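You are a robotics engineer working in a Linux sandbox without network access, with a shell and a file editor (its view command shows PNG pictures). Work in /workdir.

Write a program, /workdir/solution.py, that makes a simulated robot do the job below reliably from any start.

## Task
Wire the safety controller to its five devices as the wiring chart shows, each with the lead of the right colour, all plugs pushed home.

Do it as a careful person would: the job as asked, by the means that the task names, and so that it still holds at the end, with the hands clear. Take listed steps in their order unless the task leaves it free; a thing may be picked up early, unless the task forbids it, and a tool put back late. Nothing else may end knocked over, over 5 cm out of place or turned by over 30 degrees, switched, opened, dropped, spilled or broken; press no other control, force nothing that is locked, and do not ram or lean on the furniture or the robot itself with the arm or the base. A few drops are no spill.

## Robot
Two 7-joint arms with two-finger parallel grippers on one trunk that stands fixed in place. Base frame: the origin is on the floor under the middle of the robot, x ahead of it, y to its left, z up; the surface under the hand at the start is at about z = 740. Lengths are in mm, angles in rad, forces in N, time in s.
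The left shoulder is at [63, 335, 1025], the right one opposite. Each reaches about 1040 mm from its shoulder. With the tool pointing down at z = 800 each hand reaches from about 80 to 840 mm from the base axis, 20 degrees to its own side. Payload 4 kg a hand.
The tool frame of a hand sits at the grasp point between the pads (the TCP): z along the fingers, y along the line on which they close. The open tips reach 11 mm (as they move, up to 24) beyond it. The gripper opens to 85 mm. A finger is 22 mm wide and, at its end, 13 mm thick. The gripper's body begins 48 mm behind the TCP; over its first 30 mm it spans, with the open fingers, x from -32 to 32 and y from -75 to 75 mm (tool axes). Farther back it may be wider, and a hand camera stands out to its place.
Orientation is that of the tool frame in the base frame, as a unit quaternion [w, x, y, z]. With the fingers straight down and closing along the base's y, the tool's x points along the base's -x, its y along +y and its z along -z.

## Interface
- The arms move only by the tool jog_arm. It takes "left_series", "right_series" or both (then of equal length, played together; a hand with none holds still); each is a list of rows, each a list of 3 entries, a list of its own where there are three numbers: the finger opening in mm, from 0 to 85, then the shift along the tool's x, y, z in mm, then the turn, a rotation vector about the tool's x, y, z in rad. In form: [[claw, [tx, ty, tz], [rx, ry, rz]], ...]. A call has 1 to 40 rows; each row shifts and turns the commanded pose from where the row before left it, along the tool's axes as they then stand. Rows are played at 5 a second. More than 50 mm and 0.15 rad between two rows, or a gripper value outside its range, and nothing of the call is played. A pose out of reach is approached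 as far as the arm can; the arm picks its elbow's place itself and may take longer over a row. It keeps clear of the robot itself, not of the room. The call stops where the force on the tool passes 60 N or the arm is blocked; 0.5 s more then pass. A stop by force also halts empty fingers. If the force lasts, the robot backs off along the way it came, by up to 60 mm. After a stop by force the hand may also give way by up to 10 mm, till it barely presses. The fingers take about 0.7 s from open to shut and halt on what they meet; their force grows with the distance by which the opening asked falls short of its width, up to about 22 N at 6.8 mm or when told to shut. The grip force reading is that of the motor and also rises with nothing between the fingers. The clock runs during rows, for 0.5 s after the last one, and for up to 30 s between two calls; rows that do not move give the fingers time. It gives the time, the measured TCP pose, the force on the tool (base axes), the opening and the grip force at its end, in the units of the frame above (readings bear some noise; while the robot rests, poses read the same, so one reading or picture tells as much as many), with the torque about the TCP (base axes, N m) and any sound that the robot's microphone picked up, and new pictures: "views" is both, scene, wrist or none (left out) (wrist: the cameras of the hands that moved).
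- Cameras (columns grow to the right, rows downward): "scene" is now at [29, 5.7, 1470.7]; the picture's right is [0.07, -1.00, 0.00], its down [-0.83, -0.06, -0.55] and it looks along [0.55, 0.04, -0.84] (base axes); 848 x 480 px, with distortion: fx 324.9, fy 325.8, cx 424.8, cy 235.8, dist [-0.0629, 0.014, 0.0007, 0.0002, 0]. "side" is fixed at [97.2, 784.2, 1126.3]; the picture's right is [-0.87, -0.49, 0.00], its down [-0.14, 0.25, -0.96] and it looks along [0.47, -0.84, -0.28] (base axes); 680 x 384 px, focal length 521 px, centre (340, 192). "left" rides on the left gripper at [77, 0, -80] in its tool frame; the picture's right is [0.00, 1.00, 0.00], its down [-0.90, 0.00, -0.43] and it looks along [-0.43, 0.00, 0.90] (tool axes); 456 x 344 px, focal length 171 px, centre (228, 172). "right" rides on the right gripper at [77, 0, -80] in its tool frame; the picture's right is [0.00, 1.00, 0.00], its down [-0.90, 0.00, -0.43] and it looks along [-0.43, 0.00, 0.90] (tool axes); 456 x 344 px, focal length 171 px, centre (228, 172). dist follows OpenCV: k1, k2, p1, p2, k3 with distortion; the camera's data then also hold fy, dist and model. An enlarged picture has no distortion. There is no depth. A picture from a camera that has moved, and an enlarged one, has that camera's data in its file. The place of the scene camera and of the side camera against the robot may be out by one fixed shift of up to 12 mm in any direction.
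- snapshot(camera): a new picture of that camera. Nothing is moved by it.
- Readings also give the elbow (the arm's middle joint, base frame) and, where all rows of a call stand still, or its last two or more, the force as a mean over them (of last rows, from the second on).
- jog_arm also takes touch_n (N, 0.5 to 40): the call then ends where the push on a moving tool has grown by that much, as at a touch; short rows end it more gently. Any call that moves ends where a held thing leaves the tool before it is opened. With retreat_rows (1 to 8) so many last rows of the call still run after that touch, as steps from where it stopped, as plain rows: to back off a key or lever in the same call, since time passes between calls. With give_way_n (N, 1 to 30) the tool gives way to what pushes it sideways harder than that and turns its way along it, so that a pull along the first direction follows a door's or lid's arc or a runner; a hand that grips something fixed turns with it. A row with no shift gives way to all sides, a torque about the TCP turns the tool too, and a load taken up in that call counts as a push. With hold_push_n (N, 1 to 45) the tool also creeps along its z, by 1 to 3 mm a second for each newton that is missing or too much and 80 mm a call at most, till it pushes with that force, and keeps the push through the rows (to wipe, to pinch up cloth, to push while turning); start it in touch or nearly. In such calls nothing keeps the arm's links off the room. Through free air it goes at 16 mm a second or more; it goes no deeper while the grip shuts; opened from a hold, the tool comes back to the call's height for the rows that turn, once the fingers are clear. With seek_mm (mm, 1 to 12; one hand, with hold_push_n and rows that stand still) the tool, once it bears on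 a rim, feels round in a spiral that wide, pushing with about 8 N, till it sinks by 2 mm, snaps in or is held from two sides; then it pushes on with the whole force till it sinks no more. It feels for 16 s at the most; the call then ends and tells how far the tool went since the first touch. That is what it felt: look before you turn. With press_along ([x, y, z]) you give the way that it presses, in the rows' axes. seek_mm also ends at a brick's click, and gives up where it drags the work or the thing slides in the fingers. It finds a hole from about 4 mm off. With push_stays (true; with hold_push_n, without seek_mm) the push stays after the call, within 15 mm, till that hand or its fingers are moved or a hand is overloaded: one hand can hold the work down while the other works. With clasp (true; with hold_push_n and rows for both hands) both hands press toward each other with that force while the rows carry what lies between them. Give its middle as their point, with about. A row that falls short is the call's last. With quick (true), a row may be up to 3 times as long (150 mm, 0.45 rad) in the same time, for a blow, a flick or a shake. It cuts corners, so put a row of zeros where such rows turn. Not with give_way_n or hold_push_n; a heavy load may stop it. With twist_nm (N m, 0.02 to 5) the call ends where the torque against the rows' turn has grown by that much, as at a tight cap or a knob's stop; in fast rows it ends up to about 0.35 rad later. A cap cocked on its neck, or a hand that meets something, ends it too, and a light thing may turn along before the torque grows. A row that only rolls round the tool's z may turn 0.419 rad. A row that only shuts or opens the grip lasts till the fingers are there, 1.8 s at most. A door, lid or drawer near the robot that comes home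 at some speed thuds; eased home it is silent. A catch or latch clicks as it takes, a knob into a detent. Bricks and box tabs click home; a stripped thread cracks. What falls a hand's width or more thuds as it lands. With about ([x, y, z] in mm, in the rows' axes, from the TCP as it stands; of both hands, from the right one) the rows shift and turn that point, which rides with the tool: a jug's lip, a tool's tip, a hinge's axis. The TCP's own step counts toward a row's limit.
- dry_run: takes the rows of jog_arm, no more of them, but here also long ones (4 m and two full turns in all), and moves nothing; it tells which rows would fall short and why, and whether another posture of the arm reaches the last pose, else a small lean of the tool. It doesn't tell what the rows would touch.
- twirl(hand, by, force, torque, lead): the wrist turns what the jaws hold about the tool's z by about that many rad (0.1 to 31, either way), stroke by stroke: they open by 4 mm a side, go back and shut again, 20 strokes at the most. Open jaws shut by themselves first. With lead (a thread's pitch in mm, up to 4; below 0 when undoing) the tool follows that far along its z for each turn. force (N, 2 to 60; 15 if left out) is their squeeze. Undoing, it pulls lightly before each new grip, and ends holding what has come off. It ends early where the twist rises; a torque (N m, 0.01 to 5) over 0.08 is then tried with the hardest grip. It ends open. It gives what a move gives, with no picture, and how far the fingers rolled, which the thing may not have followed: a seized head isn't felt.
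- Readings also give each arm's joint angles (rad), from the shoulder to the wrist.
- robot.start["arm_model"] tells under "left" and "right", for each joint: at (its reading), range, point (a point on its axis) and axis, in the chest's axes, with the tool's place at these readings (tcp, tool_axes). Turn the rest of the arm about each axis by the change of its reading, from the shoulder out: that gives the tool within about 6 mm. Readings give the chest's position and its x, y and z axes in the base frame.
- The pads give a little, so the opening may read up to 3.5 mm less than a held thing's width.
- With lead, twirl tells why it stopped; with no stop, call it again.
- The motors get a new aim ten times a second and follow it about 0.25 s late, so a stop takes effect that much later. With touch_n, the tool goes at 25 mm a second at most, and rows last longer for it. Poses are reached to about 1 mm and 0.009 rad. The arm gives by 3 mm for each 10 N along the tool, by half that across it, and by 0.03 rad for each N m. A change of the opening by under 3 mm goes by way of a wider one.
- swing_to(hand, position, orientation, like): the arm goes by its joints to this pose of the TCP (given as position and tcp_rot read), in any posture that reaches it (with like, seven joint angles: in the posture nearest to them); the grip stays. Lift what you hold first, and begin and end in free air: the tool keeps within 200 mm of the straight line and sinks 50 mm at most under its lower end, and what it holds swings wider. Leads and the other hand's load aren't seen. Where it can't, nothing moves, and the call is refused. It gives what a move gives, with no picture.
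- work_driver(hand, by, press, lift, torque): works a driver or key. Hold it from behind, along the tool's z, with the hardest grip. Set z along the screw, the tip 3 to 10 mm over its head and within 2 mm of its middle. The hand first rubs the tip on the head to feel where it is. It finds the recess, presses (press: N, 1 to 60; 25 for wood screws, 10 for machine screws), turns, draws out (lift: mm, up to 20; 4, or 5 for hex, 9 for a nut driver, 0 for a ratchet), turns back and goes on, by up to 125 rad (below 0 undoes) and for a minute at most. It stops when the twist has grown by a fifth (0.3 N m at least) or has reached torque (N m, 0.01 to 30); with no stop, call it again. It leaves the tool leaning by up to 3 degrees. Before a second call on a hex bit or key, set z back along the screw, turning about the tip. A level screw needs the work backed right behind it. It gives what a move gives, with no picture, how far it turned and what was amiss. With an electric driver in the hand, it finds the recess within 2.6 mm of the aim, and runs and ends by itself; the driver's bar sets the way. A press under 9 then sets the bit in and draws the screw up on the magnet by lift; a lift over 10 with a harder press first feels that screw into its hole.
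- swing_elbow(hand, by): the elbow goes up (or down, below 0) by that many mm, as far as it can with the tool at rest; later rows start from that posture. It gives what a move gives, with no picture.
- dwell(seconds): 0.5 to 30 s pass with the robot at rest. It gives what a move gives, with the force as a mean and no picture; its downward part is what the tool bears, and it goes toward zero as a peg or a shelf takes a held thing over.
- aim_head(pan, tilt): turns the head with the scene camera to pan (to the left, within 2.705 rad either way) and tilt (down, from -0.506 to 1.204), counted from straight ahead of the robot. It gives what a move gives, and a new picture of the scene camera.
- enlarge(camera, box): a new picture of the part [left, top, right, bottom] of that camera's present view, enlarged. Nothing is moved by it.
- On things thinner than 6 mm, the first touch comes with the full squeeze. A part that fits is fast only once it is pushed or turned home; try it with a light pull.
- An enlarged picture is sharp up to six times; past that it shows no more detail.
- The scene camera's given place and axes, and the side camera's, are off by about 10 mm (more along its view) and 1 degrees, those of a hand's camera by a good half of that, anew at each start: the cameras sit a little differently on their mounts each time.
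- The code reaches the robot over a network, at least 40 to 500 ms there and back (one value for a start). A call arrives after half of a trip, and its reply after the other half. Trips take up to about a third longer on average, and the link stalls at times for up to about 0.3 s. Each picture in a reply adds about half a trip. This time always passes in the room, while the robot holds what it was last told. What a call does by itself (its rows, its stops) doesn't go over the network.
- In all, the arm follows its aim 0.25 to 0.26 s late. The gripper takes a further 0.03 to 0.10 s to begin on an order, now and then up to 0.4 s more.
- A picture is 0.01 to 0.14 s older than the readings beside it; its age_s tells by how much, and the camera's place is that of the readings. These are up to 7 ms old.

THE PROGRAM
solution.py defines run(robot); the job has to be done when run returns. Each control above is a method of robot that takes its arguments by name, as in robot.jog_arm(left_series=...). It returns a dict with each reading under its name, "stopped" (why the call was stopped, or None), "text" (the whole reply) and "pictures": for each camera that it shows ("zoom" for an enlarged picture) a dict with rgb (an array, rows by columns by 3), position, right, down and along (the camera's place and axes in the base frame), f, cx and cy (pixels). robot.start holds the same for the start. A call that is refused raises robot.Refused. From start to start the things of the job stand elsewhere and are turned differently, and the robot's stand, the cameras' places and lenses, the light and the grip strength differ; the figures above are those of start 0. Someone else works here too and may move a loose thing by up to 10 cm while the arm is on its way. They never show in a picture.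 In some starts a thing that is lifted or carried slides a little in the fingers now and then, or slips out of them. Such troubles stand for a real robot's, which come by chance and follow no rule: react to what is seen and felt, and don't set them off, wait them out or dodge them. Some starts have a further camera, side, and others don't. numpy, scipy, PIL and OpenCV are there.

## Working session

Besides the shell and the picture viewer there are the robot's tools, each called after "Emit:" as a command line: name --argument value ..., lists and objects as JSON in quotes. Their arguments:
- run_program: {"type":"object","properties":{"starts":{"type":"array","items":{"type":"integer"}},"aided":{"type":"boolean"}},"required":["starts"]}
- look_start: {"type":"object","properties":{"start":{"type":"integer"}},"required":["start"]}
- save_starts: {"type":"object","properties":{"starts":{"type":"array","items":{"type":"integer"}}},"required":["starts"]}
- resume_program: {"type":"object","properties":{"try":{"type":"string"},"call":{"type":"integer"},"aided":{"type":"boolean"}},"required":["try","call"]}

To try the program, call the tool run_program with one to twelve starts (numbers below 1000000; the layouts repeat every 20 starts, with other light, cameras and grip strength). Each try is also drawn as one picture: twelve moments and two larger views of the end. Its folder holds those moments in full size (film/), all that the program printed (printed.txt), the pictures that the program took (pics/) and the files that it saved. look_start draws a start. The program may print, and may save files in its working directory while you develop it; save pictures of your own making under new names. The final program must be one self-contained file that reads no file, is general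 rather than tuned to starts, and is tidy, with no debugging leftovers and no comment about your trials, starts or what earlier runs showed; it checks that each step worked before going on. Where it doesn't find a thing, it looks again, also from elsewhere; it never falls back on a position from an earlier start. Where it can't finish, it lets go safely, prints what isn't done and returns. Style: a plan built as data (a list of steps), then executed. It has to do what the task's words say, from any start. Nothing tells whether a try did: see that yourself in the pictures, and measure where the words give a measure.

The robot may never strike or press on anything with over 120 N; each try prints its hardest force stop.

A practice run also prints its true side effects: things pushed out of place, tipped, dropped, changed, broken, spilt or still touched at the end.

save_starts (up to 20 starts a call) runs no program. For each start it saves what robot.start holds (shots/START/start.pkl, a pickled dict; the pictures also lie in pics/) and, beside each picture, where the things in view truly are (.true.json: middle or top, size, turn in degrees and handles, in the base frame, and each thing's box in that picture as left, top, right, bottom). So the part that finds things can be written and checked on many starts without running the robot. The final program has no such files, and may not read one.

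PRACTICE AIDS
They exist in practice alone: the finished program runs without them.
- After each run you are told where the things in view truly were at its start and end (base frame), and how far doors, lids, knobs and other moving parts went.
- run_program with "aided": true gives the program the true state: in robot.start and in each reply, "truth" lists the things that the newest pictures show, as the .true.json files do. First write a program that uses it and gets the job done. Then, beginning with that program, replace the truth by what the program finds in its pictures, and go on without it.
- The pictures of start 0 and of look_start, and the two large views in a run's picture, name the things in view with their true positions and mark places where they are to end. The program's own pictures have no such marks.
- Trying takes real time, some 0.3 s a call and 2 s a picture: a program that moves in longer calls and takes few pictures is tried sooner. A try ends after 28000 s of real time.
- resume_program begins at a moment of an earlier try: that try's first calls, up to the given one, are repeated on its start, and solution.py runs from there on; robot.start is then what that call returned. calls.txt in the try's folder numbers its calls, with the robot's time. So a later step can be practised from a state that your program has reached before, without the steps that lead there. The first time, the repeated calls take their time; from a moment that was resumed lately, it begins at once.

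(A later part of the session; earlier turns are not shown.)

```bash
cd /workdir && cat src/g_job.py
```

```text
# ---------------------------------------------------------------- the job

Step = namedtuple("Step", "text action arguments")
# How a plug is carried: by way of which places along the rail, and how high above the table.
Route = namedtuple("Route", "detour height")

HEAD_POSES = ((0.0, 0.9), (0.15, 0.8), (-0.15, 1.0))
# Views of the sockets for the left hand, mirrored for the right: place in the rail frame, yaw, pitch.
SURVEY_POSES = (((-140, 70, 130), 0.0, 0.55), ((-90, 100, 75), -0.6, 0.45), ((-90, 30, 75), 0.5, 0.45),
                ((-110, 80, 40), 0.0, 0.8), ((-60, 120, 60), 0.0, 0.2))
# Views of a plug, the steepest first: the tool's place ahead of it, its height over the sockets, its pitch.
LOOK_POSES = ((20, 165, 0.0), (-15, 140, 0.0), (-45, 120, 0.1), (-80, 100, 0.2))
INSPECTIONS = (("left", (0, 1)), ("left", (2, 3, 4)), ("right", (5, 6, 7)), ("right", (8, 9)))
SEARCH_PLACES = [np.array(place, float) for place in product((-90, -230), (330, 130, -70, -270, -430))]
FAINT_PLUG = 0.35
CLEAR_PLUG = 0.62
ATTEMPTS = 9
SORTING_ATTEMPTS = 4
WITHDRAWAL = 115.0
BETWEEN_PLUGS = 22.0
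ROUNDS = 4


class Job:
    def __init__(self, robot):
        self.robot = robot
        self.hands = {side: Hand(robot, side) for side in SIDES}
        self.survey = self.head_picture = None
        self.leads = []
        self.seated = {}
        self.pressed = set()
        self.failures = {colour: [] for colour in COLOURS}
        self.doubts = []

    @property
    def rail(self):
        return self.survey.rail

    def use(self, side):
        """The hand of that side, with the other one out of its way."""
        for hand in self.hands.values():
            if hand.side != side:
                hand.park()
        return self.hands.get(side)

    def clear_hands(self):
        self.use(None)

    def let_go(self):
        for hand in self.hands.values():
            if not hand.parked:
                with suppress(Trouble, self.robot.Refused):
                    hand.withdraw(BY_PLUG.opening, -hand.aim_axes[:, 2], WITHDRAWAL)

    # Looking

    def enlarged(self, camera, view, points):
        uv = view.project(points)
        box = np.concatenate([np.clip(uv.min(0), 0, view.size - 20), np.clip(uv.max(0), 20, view.size)])
        return self.robot.enlarge(camera=camera, box=[int(v) for v in box.round()])["pictures"]["zoom"]

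    def head_view(self, points):
        self.clear_hands()
        return self.survey.view("scene", self.enlarged("scene", self.survey.view("scene", self.head_picture), points))

    def find_rail(self):
        for pan, tilt in HEAD_POSES:
            self.head_picture = self.robot.aim_head(pan=pan, tilt=tilt)["pictures"]["scene"]
            guess = controller_guess(View(self.head_picture))
            if guess:
                self.survey = Survey(guess)
                self.survey.add("scene", self.head_view(guess.corners([0, 50], [-380, 300], [-50, 90])).picture)
                if self.survey.shots:
                    return
        raise Trouble("the controller's sockets are not in sight")

    def measure_rail(self):
        for side, sign in SIDES.items():
            hand = self.use(side)
            for (x, y, z), yaw, pitch in SURVEY_POSES:
                hand.travel(self.rail.point(x, sign * y - 30, z), tool_axes(sign * yaw, pitch), rest=2, views="wrist")
                self.survey.add(side, hand.reply["pictures"][side])
        self.survey.polish()
        log('rail', self.rail.pose * [1, 1, 1, 57.3], self.survey.misfit, [''.join(map(str, f)) for _, _, f in self.survey.shots])  # DEV
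        keep('survey', dict(full=self.head_picture, shots=self.survey.shots, errors=self.survey.errors, pose=self.rail.pose))  # DEV
        if self.survey.misfit > 1.5 or min(len(self.survey.sightings(side)) for side in SIDES) < 2:
            raise Trouble("the views of the sockets don't agree")

    def study_chart(self):
        chart = self.head_view(chart_plane(self.rail, *np.meshgrid([300.0, -370], [-40.0, 300])).reshape(-1, 3))
        faces = self.head_view(self.rail.corners([0], [-350, 270], [-50, 50]))
        self.leads = read_chart(chart, faces, self.rail)

    def overview(self):
        """Plan views of the table and of the sockets' level."""
        views = [self.head_view(np.concatenate([self.rail.corners([-345, 10], ys, [-50]), self.rail.corners([0], ys, [35])]))
                 for ys in ([-70, 450], [-530, -10])]
        keep('over', dict(pics=[v.picture for v in views]))  # DEV
        return (Ground(views, self.rail, (-345, 10), (-530, 450)),
                Ground(views, self.rail, (-120, 15), (-345, 265), level=0.0))

    def loose_plugs(self, ground, lead):
        count = sum(socket not in self.seated for socket in lead.sockets)
        return ground.rough_plugs(lead.colour)[:count] if count else []

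    def view_from_above(self, place, side, xs, ys, level):
        """An enlarged view of that part of a level, by the hand of that side if it reaches; None if neither does."""
        rail = self.rail
        for (ahead, height, pitch), arm in product(LOOK_POSES, sorted(SIDES, key=lambda arm: arm != side)):
            position = rail.point(place[0] + ahead, place[1], height)
            if leeway(arm, position, rail.yaw, pitch) > 0:
                hand = self.use(arm)
                hand.opening = 0.0
                hand.travel(position, tool_axes(rail.yaw, pitch), rest=2, views="wrist")
                whole = self.survey.view(arm, hand.reply["pictures"][arm])
                self.last_arm = arm  # DEV
                return self.survey.view(arm, self.enlarged(arm, whole, rail.corners(xs, ys, [level])))
        return None

    def gaps(self):
        """{socket: how far its plug stands out} for the plugs that were put in and can be made out from above."""
        gaps = {}
        for side, sockets in INSPECTIONS:
            filled, y = [k for k in sockets if k in self.seated], round(SOCKET_Y[list(sockets)].mean())
            area = (-120, 15), (y - 110, y + 110)
            view = filled and self.view_from_above((-30, y), side, *area, level=0.0)
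            if view:
                ground = Ground([view], self.rail, *area, level=0.0)
                keep('gap', dict(side=self.last_arm, pic=view.picture, area=area, seated=dict(self.seated), sockets=sockets))  # DEV
                gaps.update({k: ground.plug_in_socket(self.seated[k], k) for k in filled})
        log('  gaps', gaps)  # DEV
        return {socket: gap for socket, gap in gaps.items() if gap is not None}

    def believes(self, plug):
        """A faint plug may be a knot or a gleam: each attempt that was made on it counts against it."""
        attempts = sum(np.linalg.norm(plug.place - place) < 35 for place in self.doubts)
        return plug.place[0] < -10 and plug.score > min(FAINT_PLUG + 0.12 * attempts, CLEAR_PLUG)

    def look_from_above(self, colour, place, side):
        """The best loose plug of that colour around the place, or None."""
        rail, (x, y) = self.rail, np.round(place)
        xs, ys = (x - 165, min(x + 85, 10)), (y - 150, y + 150)
        view = self.view_from_above(place, side, xs, ys, LYING)
        if view is None:
            return None
        ground = Ground([view], rail, xs, ys)
        in_sockets = [rail.local(view.hit(view.project(rail.point(SEATED_AT, SOCKET_Y[k], 0.0)), rail.table + PLUG_HALF))[:2]
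                      for k, name in self.seated.items() if name == colour]
        plugs = [plug for plug in ground.plugs(colour, place, 140.0) if self.believes(plug)
                 and all(np.linalg.norm(plug.place - seen) > 14 for seen in in_sockets)]
        keep('near', dict(side=self.last_arm, pic=view.picture, xs=xs, ys=ys, colour=colour, place=place, seated=dict(self.seated), failures=list(self.failures[colour])))  # DEV
        log('  look', self.last_arm, place, [(p.place, round(p.yaw, 2), round(p.score, 2)) for p in plugs])  # DEV
        if not plugs:
            return None
        plug = max(plugs, key=lambda plug: plug.score - np.linalg.norm(plug.place - place) / 120)
        return Spot(ground, plug, rail, self.seated, self.failures[colour])

    def find_plug(self, lead, goal, plugs):
        """A close view of the plug for this goal, going by the overview's plugs first."""
        plugs = sorted(plugs, key=lambda plug: plug.place[1], reverse=goal.leftmost)
        for place, yaw in [(plug.place, plug.yaw) for plug in plugs] + [(place, 0.0) for place in SEARCH_PLACES]:
            side = max(SIDES, key=lambda arm: carrying_leeway(self.rail, arm, place, yaw, goal))
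            spot = self.look_from_above(lead.colour, place, side)
            if spot and np.linalg.norm(spot.plug.place - place) > 35:
                spot = self.look_from_above(lead.colour, spot.plug.place, side)
            if spot:
                return spot
        self.doubts.clear()
        raise NotFound(f"no loose {lead.colour} plug is in sight")

    # Handling

    def take_hold(self, hand, hold):
        """Comes down with the fingers shut, so that they pass between the cables, and opens just above the lead.

        If a finger lands on something, it opens wider.
        """
        position, axes = tool_pose(self.rail, hold)
        hand.opening = 0.0
        hand.travel(position + 75 * UP, axes, step=25)
        hand.move(position + (hold.grip.entry - hold.gap) * UP, step=6, touch_n=5)
        hand.grip(hold.grip.opening)
        if hand.move(position, step=4, touch_n=5) and hand.position[2] > position[2] + 2.5:
            log('  wider', hand.position - position)  # DEV
            hand.move(position + (hold.grip.entry - hold.gap + 2) * UP, step=6)
            hand.grip(hold.grip.opening + 14)
            hand.move(position, step=4, touch_n=5)
        log('  down', hand.position - position)  # DEV
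        if hand.position[2] - position[2] + hold.gap > 10:
            raise Trouble("a finger landed on something")
        hand.grip(0.0)
        if not hold.grip.widths[0] < hand.width < hold.grip.widths[1]:
            raise Trouble(f"the fingers closed to {hand.width} mm")

    def put_down(self, hand, position, axes, grip):
        if hand.aim[2] > position[2] + 20:
            hand.follow([(np.append(position[:2], hand.aim[2]), axes), (position + 15 * UP, axes)], step=20, touch_n=7)
        hand.move(np.append(hand.aim[:2], position[2]), step=4, touch_n=5)
        hand.withdraw(grip.opening + 8, UP, WITHDRAWAL)

    def drawing_path(self, way):
        poses = [] if way.end is way.hold else [tool_pose(self.rail, hold) for hold in (way.hold, way.end)]
        return [(position + 8 * UP, axes) for position, axes in poses]

    def draw(self, hand, way):
        """Draws the lead out low, beneath the cables that hang from the sockets."""
        path = self.drawing_path(way)
        stopped = path and hand.follow(path, step=10, touch_n=4)
        if stopped or not way.carries:
            self.put_down(hand, *tool_pose(self.rail, way.end), way.hold.grip)
        if stopped:
            raise Trouble("the lead caught on something")

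    def seat(self, socket, plug_in_tool=np.array([0, 0, 20.0])):
        """The tool's pose when the plug that it holds is home."""
        axes = tool_axes(self.rail.yaw, BY_PLUG.pitch)
        return self.rail.point(SEATED_AT + GRIP_AT, SOCKET_Y[socket], 0.0) - axes @ plug_in_tool, axes

    def destination(self, way, goal, **held):
        if goal.socket is None:
            return tool_pose(self.rail, way.hold._replace(place=np.array([BAY_X, goal.y]), yaw=0.0))
        return self.seat(goal.socket, **held)

    def carry_path(self, way, route, end, axes):
        """Up and towards the rail, so that no cable goes taut, across above the other leads, and down before the end."""
        rail = self.rail
        start, start_axes = tool_pose(rail, way.end)
        (x, y, _), (end_x, end_y, _) = rail.local(start), rail.local(end)
        level = route.height + FINGER_TIP - SOCKET_HEIGHT
        return ([(start + 50 * UP, start_axes),
                 (rail.point(max(x - 20, min(x + 90, -105)), y + np.clip(end_y - y, -35, 35), level), start_axes)]
                + [(rail.point(end_x - 45, stop, level), axes) for stop in (*route.detour, end_y)]
                + [(end - 22 * rail.axes[:, 0] + 30 * UP, axes)])

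    def carry(self, hand, way, path):
        """Takes the plug along the path; where its lead catches, the plug is laid back."""
        stopped = hand.follow(path, step=20, touch_n=4)
        if hand.width < BY_PLUG.widths[0] - 3:
            raise Trouble("the plug slipped out of the fingers")
        if stopped:
            self.put_down(hand, *tool_pose(self.rail, way.end), BY_PLUG)
            raise Trouble("the lead caught on something")

    def push_home(self, hand, socket):
        """Pushes till the plug snaps in. One that sticks is rocked about the socket's mouth, and then tried afresh."""
        start, axes, mouth, inward = hand.aim, hand.aim_axes, self.rail.socket(socket), self.rail.axes[:, 0]
        for _ in range(2):
            snapped = hand.press(inward, 18, hand.still(2), seek_mm=5)
            log('  depth', self.rail.local(hand.position) - self.rail.local(start), snapped)  # DEV
            nose_up = 1 if hand.position[2] > start[2] else -1
            for tilt in (0.0, 0.1, 0.1, -0.2, -0.1):
                if not snapped:
                    rock = turn(-nose_up * tilt * self.rail.axes[:, 1])
                    rows = hand.rows([(mouth + rock @ (hand.aim - mouth), rock @ hand.aim_axes)], 10, 0.03)
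                    snapped = hand.press(inward, 22, rows + hand.still(3))
                    log('  rock', tilt * nose_up, self.rail.local(hand.position) - self.rail.local(start), snapped)  # DEV
            hand.press(inward, 1, hand.still(5))
            if snapped:
                return True
            hand.move(hand.aim - 22 * inward, step=5)
            hand.move(start + ((hand.aim - start) @ inward) * inward, axes, step=5)
        return False

    def leave_plug(self, hand, colour, socket):
        self.seated[socket] = colour
        hand.withdraw(BETWEEN_PLUGS, -hand.aim_axes[:, 2], WITHDRAWAL)

    def finish_plug(self, hand, colour, socket, spare_pose):
        """Pushes the plug home and leaves it there, or else lays it down at the spare pose."""
        if not self.push_home(hand, socket):
            self.seated.pop(socket, None)
            hand.move(hand.aim - 20 * self.rail.axes[:, 0] + 60 * UP, step=15, touch_n=7)
            self.put_down(hand, *spare_pose, BY_PLUG)
            raise Trouble("the plug did not snap in")
        self.leave_plug(hand, colour, socket)

    def deliver(self, hand, way, route, colour, goal):
        """Takes the plug that the hand has just gripped to its goal."""
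        held = hand.axes.T @ (self.rail.point(*way.hold.place, LYING) - hand.position) * [1, 0, 1]
        end, axes = self.destination(way, goal, plug_in_tool=held)
        self.draw(hand, way)
        self.carry(hand, way, self.carry_path(way, route, end, axes))
        if goal.socket is None:
            self.put_down(hand, end, axes, BY_PLUG)
        elif hand.move(end - 17 * self.rail.axes[:, 0], step=6, rest=1, touch_n=8):
            hand.move(end - 45 * self.rail.axes[:, 0] + 60 * UP, step=12, touch_n=7)
            self.put_down(hand, *tool_pose(self.rail, way.end), BY_PLUG)
            raise Trouble("something is in the way at the socket")
        else:
            self.finish_plug(hand, colour, goal.socket, tool_pose(self.rail, way.end))

    def press_home(self, colour, socket, gap):
        """Grips a plug that seems to stand out of its socket and pushes it home, unless it withstands a light pull."""
        seat, axes = self.seat(socket, np.array([0, 0, 16.0]))
        hand = self.use(max(SIDES, key=lambda arm: leeway(arm, seat, self.rail.yaw, BY_PLUG.pitch)))
        position = seat - max(gap, 0.0) * self.rail.axes[:, 0]
        hand.opening = BETWEEN_PLUGS
        hand.travel(position - 110 * axes[:, 2], axes)
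        hand.move(position, step=8, touch_n=5)
        hand.grip(0.0)
        if not BY_PLUG.widths[0] < hand.width < BY_PLUG.widths[1]:
            raise Trouble(f"the fingers closed to {hand.width} mm")
        log('  pressed', colour, socket, gap)  # DEV
        if hand.move(hand.aim - 7 * self.rail.axes[:, 0], step=1, touch_n=6):
            self.leave_plug(hand, colour, socket)
        else:
            spare = self.rail.point(-130.0, SOCKET_Y[socket], FINGER_TIP + 3 - SOCKET_HEIGHT)
            self.finish_plug(hand, colour, socket, (spare, axes))
        self.pressed.add(socket)

    def routes(self, spot, lead, goal, plugs):
        """The routes for carrying the plug, the best first. A low one disturbs least the leads that cross its cable."""
        begun = goal.socket is None or any(k in self.seated for k in lead.sockets)
        heights = [LOW_CARRY] if spot.threaded else [CARRY_HEIGHTS[begun], LOW_CARRY]
        finished = [other for other in self.leads if all(k in self.seated for k in other.sockets)]
        beyond = None if begun or len(plugs) < 2 else towing_goal(places_from_left(plugs), goal, finished)
        return [Route(*route) for route in product([()] if beyond is None else [(beyond,), ()], heights)]

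    def best_way(self, spot, goal, routes, shifts):
        """The cheapest way that the arm can really go, and the route for carrying the plug."""
        for way in spot.ways(goal, shifts)[:10]:
            hand, (start, axes) = self.use(way.side), tool_pose(self.rail, way.hold)
            path = [(start + 75 * UP, axes), (start, axes)] + self.drawing_path(way)
            if not way.carries and hand.reaches(path):
                return way, None
            for route in routes if way.carries else ():
                end = self.destination(way, goal)
                if hand.reaches(path + self.carry_path(way, route, *end) + [end]):
                    return way, route
        raise Trouble(f"the {spot.plug.colour} plug is out of reach")

    def bring(self, lead, goal, attempts):
        """Takes one plug of the lead to its goal, after shifting it to a better place where need be."""
        shifts, spot, way = 0, None, None
        for _ in range(attempts):
            try:
                if spot is None:
                    table, sockets = self.overview()
                    gap = None if goal.socket is None else sockets.plug_in_socket(lead.colour, goal.socket)
                    if gap is not None:
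                        return self.press_home(lead.colour, goal.socket, gap)
                    plugs = self.loose_plugs(table, lead)
                    spot = self.find_plug(lead, goal, plugs)
                if spot.plug.score < CLEAR_PLUG:
                    self.doubts.append(spot.plug.place)
                way, route = self.best_way(spot, goal, self.routes(spot, lead, goal, plugs), shifts)
                log('==', lead.colour, goal.socket, spot.plug.place.round(), '%.2f' % spot.plug.yaw, 'Carry' if way.carries else 'Shift', way.side[0], '%.1f' % way.cost, 'plug' if way.hold.grip is BY_PLUG else 'cable%d' % np.linalg.norm(way.hold.place - spot.plug.place), way.hold.gap, ('h%d' % route.height + ''.join(' via%d' % v for v in route.detour)) if route else '', (way.end.place - way.hold.place, '%.2f' % (way.end.yaw - way.hold.yaw)) if way.end is not way.hold else '')  # DEV
                hand = self.use(way.side)
                self.take_hold(hand, way.hold)
                if way.carries:
                    return self.deliver(hand, way, route, lead.colour, goal)
                shifts += 1
                self.draw(hand, way)
                spot, way = self.look_from_above(lead.colour, (way.plug_place + spot.plug.place) / 2, way.side), None
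            except NotFound:
                raise
            except Trouble as trouble:
                log('  trouble', trouble)  # DEV
                print(lead.colour, goal.socket, str(trouble)[:50])  # DEV
                if way:
                    self.failures[lead.colour].append(way.hold.place)
                spot = way = None
                self.let_go()
                if goal.socket in self.seated:
                    return None
        raise Trouble("the plug could not be brought there")

    # Planning

    def sorting(self):
        table = self.overview()[0]
        return Sorting(self.leads, {lead: lying(table, self.loose_plugs(table, lead)) for lead in self.leads}, table)

    def sorting_plan(self):
        """The steps that move leads away from where the others will come to hang."""
        aside = self.sorting().aside()
        log('order aside', {lead.colour: int(y) for lead, y in aside.items()})  # DEV
        return [Step(f"lay the {lead.colour} lead aside", self.bring, (lead, goal, SORTING_ATTEMPTS))
                for lead, inner in aside.items() for goal in bay_goals(inner)]

    def wiring_plan(self):
        """The steps that are still needed, going by a fresh look at the sockets and the table."""
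        for socket in sockets_seen(self.head_view(self.rail.corners([0], [-350, 270], [-50, 50])), self.rail, 3):
            log('  empty', socket) if socket in self.seated else None  # DEV
            self.seated.pop(socket, None)
            self.pressed.discard(socket)
        plan = [Step(f"press the {self.seated[socket]} plug home", self.press_home, (self.seated[socket], socket, gap))
                for socket, gap in self.gaps().items() if gap > (6.0 if socket in self.pressed else 2.6)]
        sorting = self.sorting()
        for lead in sorting.order():
            for goal in socket_goals(lead, sorting.loose[lead].plugs):
                if goal.socket not in self.seated:
                    where = "controller" if goal.socket in PORTS else "device"
                    plan.append(Step(f"plug the {lead.colour} lead into its {where}", self.bring, (lead, goal, ATTEMPTS)))
        log('order', [s.text.split()[2][0] + str(getattr(s.arguments[1], 'socket', '!')) for s in plan])  # DEV
        return plan


def carry_out(job, plan):
    """Runs the steps in turn; returns those that failed, each with the reason."""
    failed = []
    for step in plan:
        try:
            step.action(*step.arguments)
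        except (Trouble, job.robot.Refused) as trouble:
            failed.append((step, trouble))
            log('  FAILED', step.text, trouble)  # DEV
            job.let_go()
    return failed


def run(robot):
    job = Job(robot)
    preparation = [Step("take the hands out of view", job.clear_hands, ()),
                   Step("find the controller and the devices", job.find_rail, ()),
                   Step("measure the sockets", job.measure_rail, ()),
                   Step("read the chart", job.study_chart, ())]
    try:
        for step in preparation:
            if carry_out(job, [step]) and carry_out(job, [step]):
                raise Trouble(f"could not {step.text}")
        carry_out(job, job.sorting_plan())
        plan = job.wiring_plan()
        for _ in range(ROUNDS):
            if plan:
                carry_out(job, plan)
                plan = job.wiring_plan()
        for step in plan:
            print("Not done:", step.text)
        if not plan:
            print("All five leads are wired and their plugs are home.")
            print(max(hand.reply['clock'] for hand in job.hands.values()))  # DEV
    except (Trouble, robot.Refused) as trouble:
        print("The wiring is not finished:", trouble)
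        job.let_go()
    carry_out(job, [Step("take the hands clear", job.clear_hands, ())])
```

```bash
cd /workdir && cat src/c_leads.py src/d_chart.py
```

```text
# ---------------------------------------------------------------- the leads

# Hue, its leeway and the least strength of each colour, in log colour against the table's grey.
HUES = {"red": (-0.45, 0.42, 0.4), "yellow": (0.40, 0.42, 0.45), "green": (1.85, 0.55, 0.17), "blue": (3.21, 0.5, 0.33)}
COLOURS = (*HUES, "white")
LYING = PLUG_HALF - SOCKET_HEIGHT
CABLE_LENGTH = 440.0
CABLE_STEP = 5.0

# Points on a plug's outline: along, across, outward normal, half the height of the edge there, weight.
OUTLINE = np.array(
    [(s, side * 8.0, 0, side, 5.5, 1.0) for side in (-1, 1) for s in np.arange(-14.5, 9, 2.5)]
    + [(-17.5, side * 6.0, -0.9, side * 0.44, 5.0, 1.5) for side in (-1, 1)]
    + [(11.0, side * 6.5, 0.8, side * 0.6, 5.0, 1.0) for side in (-1, 1)]
    + [(12.0, t, 1, 0, 5.0, 0.7) for t in (-3, 0, 3)]
    + [(s, side * (9.0 + 0.2 * s), -0.2, side * 0.98, 1.0, 1.0) for side in (-1, 1) for s in (-21.5, -24, -26.5)]
    + [(s, side * 2.6, 0, side, 0.5, 0.7) for side in (-1, 1) for s in range(-31, -44, -3)])
NOSE = np.array([(s, side * 4.0, 0, side, 1.0, 1.0) for side in (-1, 1) for s in (20, 23, 26)]
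                + [(NOSE_TIP, t, 1, 0, 3.0, 1.0) for t in (-2, 0, 2)])
INSIDE = np.array([(s, t) for s in range(-14, 10, 3) for t in (-5, 0, 5)], float)

Plug = namedtuple("Plug", "colour place yaw score")


def disc(size):
    return cv2.getStructuringElement(cv2.MORPH_ELLIPSE, (size, size))


def blurred(picture, sigma):
    return cv2.GaussianBlur(picture, (0, 0), sigma)


def placed(shape, place, yaw):
    """The points of a flat shape, turned by yaw and moved to place; both may be arrays."""
    c, s = np.cos(yaw)[..., None], np.sin(yaw)[..., None]
    return np.asarray(place)[..., None, :] + np.stack(
        [c * shape[..., 0] - s * shape[..., 1], s * shape[..., 0] + c * shape[..., 1]], -1)


def slopes(picture):
    """The gradient, levelled off at one."""
    slope = np.array(np.gradient(blurred(picture, 0.7)))
    return slope / np.hypot(np.hypot(*slope), 1.0)


def log_colour(rgb):
    """Brightness and the two axes of colour, on a log scale."""
    r, g, b = np.moveaxis(np.log(rgb + np.float32(6)), -1, 0)
    return (r + g + b) / 3, np.stack([(r - b) / 2 ** 0.5, (2 * g - r - b) / 6 ** 0.5], -1)


def standing_out(light, size):
    """How much brighter than their surroundings things under that size are; near the top of the scale less is asked."""
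    ridge = cv2.morphologyEx(light, cv2.MORPH_TOPHAT, disc(size))
    return ridge / (0.8 * (np.log(261.0) - light + ridge)).clip(0.04, 0.15)


def colour_shares(tint):
    """For each of the four strong colours, a map from 0 to 1 of where it is."""
    strength, hue = np.hypot(tint[..., 0], tint[..., 1]), np.arctan2(tint[..., 1], tint[..., 0])
    return {name: np.clip(strength / least - 0.5, 0, 1) * (np.abs(wrapped(hue - middle)) < leeway)
            for name, (middle, leeway, least) in HUES.items()}


class Ground:
    """A plan view of one level of the rail frame, one pixel to the mm, and the leads in it."""

    def __init__(self, views, rail, xs, ys, level=LYING):
        self.corner = np.array([xs[0], ys[0]], float)
        self.eye = rail.local(views[0].position) - [0, 0, level]
        x, y = np.meshgrid(np.arange(*xs), np.arange(*ys), indexing="ij")
        grid = rail.point(x, y, level)
        rgb, self.seen = views[0].sample(grid).astype(np.float32), views[0].shows(grid, 1)
        for view in views[1:]:
            more, shown = view.sample(grid).astype(np.float32), view.shows(grid, 1)
            both, new = shown & self.seen, shown & ~self.seen
            rgb[new] = more[new] * np.median((rgb[both] + 1) / (more[both] + 1), axis=0)
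            self.seen |= shown
        light, tint = log_colour(blurred(rgb, 0.6))
        tint -= np.median(tint[self.seen & (x < -20)][::7], axis=0)
        self.share = {name: share * self.seen for name, share in colour_shares(tint).items()}
        self.coloured = np.max(list(self.share.values()), axis=0)
        plain = self.seen & (cv2.dilate(self.coloured, disc(3)) < 0.5)
        pale = light / 0.12 + tint[..., 0] / 0.05
        around = median_filter(pale[1::3, 1::3], footprint=np.indices((21, 21)).prod(0) % 2, mode="mirror")
        pale = np.maximum(pale - cv2.resize(around, pale.shape[::-1]), (rgb.min(-1) - 215) / 20).clip(0, 1) * plain
        self.cable = {**self.share, "white": pale * (standing_out(light, 9) - 0.2).clip(0, 1)}
        self.share["white"] = pale * standing_out(light, 27).clip(0, 1)
        self.relief = slopes(light / 0.03)
        self.rgb = rgb  # DEV

    def at(self, picture, points):
        index = np.moveaxis(points - self.corner, -1, 0)
        return map_coordinates(picture, index, order=1, mode="constant", output=np.float32)

    def foreign(self, colour):
        """Where the leads of the other colours are."""
        return np.max([there for name, there in self.cable.items() if name != colour], axis=0)

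    def stroke(self, points, width):
        """A mask of the line through the points."""
        pixels = (points - self.corner)[:, ::-1].round().astype(np.int32)
        return cv2.polylines(np.zeros(self.seen.shape, np.uint8), [pixels], False, 1, width) > 0

    def _slope(self, colour):
        return self.relief if colour == "white" else slopes(self.share[colour] / 0.08)

    def _edges(self, outline, slope, hidden, poses):
        """How well the picture's slopes point into an outline, and how far each of its points is hidden."""
        place, yaw = poses[..., :2], poses[..., 2]
        normals = placed(outline[:, 2:4], np.zeros(2), yaw)
        slant = (place - self.eye[:2])[..., None, :] / self.eye[2]
        points = placed(outline[:, :2], place, yaw)
        points += normals * (np.abs((normals * slant).sum(-1)) * outline[:, 4])[..., None]
        return (-self.at(slope[0], points) * normals[..., 0] - self.at(slope[1], points) * normals[..., 1],
                self.at(hidden, points))

    def plugs(self, colour, near=None, reach=0.0):
        """The likely plugs of a colour, best first."""
        slope, foreign = self._slope(colour), self.foreign(colour)
        hidden = cv2.dilate(foreign, disc(3))
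        filled = np.maximum(self.share[colour], 0.7 * cv2.dilate(foreign, disc(5)))
        own = self.share[colour]
        cable = np.maximum(blurred(self.cable[colour], 1.0), 0.5 * foreign)

        def score(poses):
            body, covered = self._edges(OUTLINE, slope, hidden, poses)
            body = np.average(np.maximum(body, 1.4 * covered - 1), -1, OUTLINE[:, 5])
            nose = np.abs(self._edges(NOSE, self.relief, hidden, poses)[0]).mean(-1)
            inside = placed(INSIDE, poses[..., :2], poses[..., 2])
            return (0.8 * body + 0.2 * nose) * np.minimum(self.at(filled, inside).mean(-1),
                                                          2 * self.at(own, inside).mean(-1))

        blobs = blurred(filled, 3.5) + 0.3 * blurred(own, 3.5)
        peaks = np.argwhere((blobs > 0.9) & (blobs >= cv2.dilate(blobs, np.ones((9, 9)))))
        seeds = []
        for seed in peaks[np.argsort(-blobs[tuple(peaks.T)])] + self.corner:
            if ((seed[0] < -15 if near is None else np.linalg.norm(seed - near) < reach)
                    and all(np.linalg.norm(seed - other) > 10 for other in seeds)):
                seeds.append(seed)
        found = []
        for seed in seeds[:14]:
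            yaws = np.arange(-np.pi, np.pi, np.pi / 18)
            places = placed(np.array(list(product((-6.0, -2, 2, 6, 10, 14), (-3, -1, 1, 3)))), seed, yaws)
            poses = np.dstack([places, np.broadcast_to(yaws[:, None], places.shape[:2])]).reshape(-1, 3)
            scores = score(poses)
            forward = np.cos(poses[:, 2] - poses[scores.argmax(), 2])
            for way in (forward > 0, forward < 0):
                pose = poses[way][scores[way].argmax()]
                for step in (2.0, 1.0, 1.0, 0.5, 0.25):
                    tries = pose + step * np.array(list(product((-1, 0, 1), repeat=3))) * [1, 1, 0.04]
                    fits = score(tries)
                    pose = tries[fits.argmax()]
                if fits.max() > 0.3:
                    plug = Plug(colour, pose[:2], wrapped(pose[2]), 0.0)
                    held = np.sort(self.at(cable, self._follow(cable, plug, 50.0)[1:]))[:6].mean()
                    found.append(plug._replace(score=fits.max() * min(1.0, 0.4 + held)))
        kept = []
        for plug in sorted(found, key=lambda plug: -plug.score):
            body = placed(INSIDE, plug.place, plug.yaw)
            if all(cdist(body, placed(INSIDE, other.place, other.yaw)).min() > 3 for other in kept):
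                kept.append(plug)
        return kept

    def _white_ends(self):
        """Rough places of the white plugs, going only by where a long stretch of their cable ends in the open."""
        _, labels, stats, _ = cv2.connectedComponentsWithStats((self.cable["white"] > 0.5).astype(np.uint8))
        long = ((np.hypot(stats[:, 2], stats[:, 3]) > 70)[labels] & (labels > 0)).astype(np.float32)
        outward = -np.array(np.gradient(np.log(blurred(long, 8.0) + 1e-3)))
        tips, taken = np.hypot(*outward) * long, np.maximum(long, cv2.dilate(self.coloured, disc(5)))
        for i, j in np.argwhere((tips > 0.07) & (tips >= cv2.dilate(tips, disc(31)))):
            yaw = np.arctan2(outward[1, i, j], outward[0, i, j])
            place = self.corner + (i, j) + 20 * heading(yaw)[:2]
            if -320 < place[0] < -25 and self.at(taken, placed(INSIDE, place, yaw)).mean() < 0.1:
                yield Plug("white", place, yaw, self.at(np.hypot(*self.relief), placed(OUTLINE, place, yaw)).mean())

    def rough_plugs(self, colour):
        """The likely plugs of a colour, best first, with those whose outline is lost in glare."""
        plugs = self.plugs(colour)
        kept = [plug for plug in plugs if plug.score > 0.55]
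        ends = sorted(self._white_ends(), key=lambda plug: -plug.score) if colour == "white" else []
        for more, apart in ((ends, 45), (plugs[len(kept):], 22)):
            for plug in more:
                if all(np.linalg.norm(plug.place - other.place) > apart for other in kept):
                    kept.append(plug)
        return kept

    def plug_in_socket(self, colour, socket):
        """How far a plug of this colour stands out from its home in the socket; None if there is none."""
        out = np.arange(-5.0, 16.0, 0.5)
        poses = np.column_stack(np.broadcast_arrays(SEATED_AT - out, SOCKET_Y[socket], 0.0))
        fits = np.average(self._edges(OUTLINE, self._slope(colour), self.coloured, poses)[0], -1, OUTLINE[:, 5])
        return out[fits.argmax()] if fits.max() > 0.3 else None

    def _follow(self, cable, plug, length):
        paths = (plug.place - NOSE_TIP * heading(plug.yaw)[:2])[None, None]
        yaws, scores = np.array([plug.yaw]), np.zeros(1)
        bends = np.linspace(-0.3, 0.3, 9)
        for _ in range(int(length / CABLE_STEP)):
            yaws = yaws[:, None] + bends
            ends = paths[:, -1:] - CABLE_STEP * np.stack([np.cos(yaws), np.sin(yaws)], -1)
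            scores = scores[:, None] + self.at(cable, ends) - 4 * bends ** 2
            best = np.unravel_index(np.argsort(-scores, axis=None)[:150], scores.shape)
            paths, yaws, scores = np.concatenate([paths[best[0]], ends[best][:, None]], 1), yaws[best], scores[best]
        return paths[0]

    def trace(self, plug, length):
        """Points along the cable, from the plug's tail on, as far as it can be followed."""
        cable = np.maximum(blurred(self.cable[plug.colour], 1.0), 0.5 * self.foreign(plug.colour))
        path = self._follow(cable, plug, length)
        lost = np.convolve(self.at(cable, path) < 0.25, np.ones(3), "valid") >= 3
        return path[:max(lost.argmax(), 6)] if lost.any() else path


# ---------------------------------------------------------------- the chart

Lead = namedtuple("Lead", "colour sockets")
CHART_SCALE = 2


def chart_plane(rail, y, height):
    """Points on the plane in which the chart leans behind the rail."""
    return rail.point(100 + 0.4 * height, y, 30 + 0.92 * height)


def glyph(grey):
    """The character in the middle of a patch, brought to a standard size."""
    grey = blurred(grey.astype(np.float32), 0.8)
    ink = np.abs(grey - np.median(grey))
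    _, labels, stats, _ = cv2.connectedComponentsWithStats((ink > 0.5 * np.percentile(ink, 97)).astype(np.uint8))
    rows, columns = grey.shape
    central = np.bincount(labels[rows // 4:-rows // 4, columns // 4:-columns // 4].ravel(), minlength=2)
    best = 1 + central[1:].argmax()
    left, top, width, height = stats[min(best, len(stats) - 1), :4]
    shape = cv2.resize((labels == best)[top:top + height, left:left + width].astype(np.float32), (20, 24),
                       interpolation=cv2.INTER_AREA)
    shape = blurred(shape, 0.8).ravel()
    return (shape - shape.mean()) / (np.linalg.norm(shape - shape.mean()) + 1e-6)


def matched(likeness, least, what):
    """Pairs each row with a column of its own."""
    rows, columns = linear_sum_assignment(-likeness)
    if likeness[rows, columns].min() < least:
        raise Trouble(f"the {what} on the chart can't be made out")
    return columns


def read_chart(chart_view, face_view, rail):
    """The leads, each with its port and its device's socket, matched by the characters printed on them."""
    steps = 1 / CHART_SCALE
    chart = chart_view.sample(chart_plane(rail, *np.meshgrid(np.arange(330, -400, -steps), np.arange(300, -40, -steps))))
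    light, tint = log_colour(blurred(chart, 1.0))
    yellow = cv2.morphologyEx((colour_shares(tint)["yellow"] > 0.5).astype(np.uint8), cv2.MORPH_CLOSE, np.ones((3, 3)))
    outlines = cv2.findContours(yellow, cv2.RETR_EXTERNAL, cv2.CHAIN_APPROX_SIMPLE)[0]
    solid = cv2.morphologyEx(cv2.drawContours(yellow, outlines, -1, 1, -1), cv2.MORPH_OPEN, np.ones((41, 41)))
    _, _, stats, middles = cv2.connectedComponentsWithStats(solid)
    tags = middles[(np.abs(stats[:, 2:4] / CHART_SCALE - [49, 35]) < [12, 9]).all(1)]
    tags = tags[np.argsort(tags[:, 1])][:5]
    if len(tags) < 5 or np.ptp(np.diff(tags[:, 1])) > 8 * CHART_SCALE:
        raise Trouble("the rows of the chart are not in sight")
    unit = np.ptp(tags[:, 1]) / 4 / 46

    def patch(picture, tag, right, down, half_width, half_height):
        return cv2.getRectSubPix(picture, (int(2 * half_width * unit), int(2 * half_height * unit)),
                                 tuple(tag + unit * np.array([right, down])))

    def mean_tint(tag, right, down):
        return np.array([np.median(patch(tint[..., i].copy(), tag, right, down, 8, 2.5)) for i in (0, 1)])

    bars = colour_shares(np.array([mean_tint(tag, 170, 0) - mean_tint(tag, 170, -15) for tag in tags]))
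    bars["white"] = 1 - np.max(list(bars.values()), axis=0)
    colours = matched(np.array([bars[name] for name in COLOURS]).T, 0.5, "colours")

    def sockets_named(sockets, right, z, half_height, what):
        printed = [glyph(patch(np.exp(light), tag, right, 0, 16, 16)) for tag in tags]
        labels = [glyph(face_picture(face_view, rail, SOCKET_Y[k], z, 13, half_height)) for k in sockets]
        likeness = np.array(printed) @ np.array(labels).T
        log(what, np.diag(likeness[:, linear_sum_assignment(-likeness)[1]]).min().round(2), np.sort(likeness, 1)[:, -2].max().round(2))  # DEV
        return [sockets[i] for i in matched(likeness, 0.6, what)]

    ports = sockets_named(PORTS, 0, 21, 9, "letters")
    devices = sockets_named(DEVICES, 210, -27, 13, "numbers")
    return [Lead(COLOURS[i], tuple(sorted(pair))) for i, *pair in zip(colours, ports, devices)]
```

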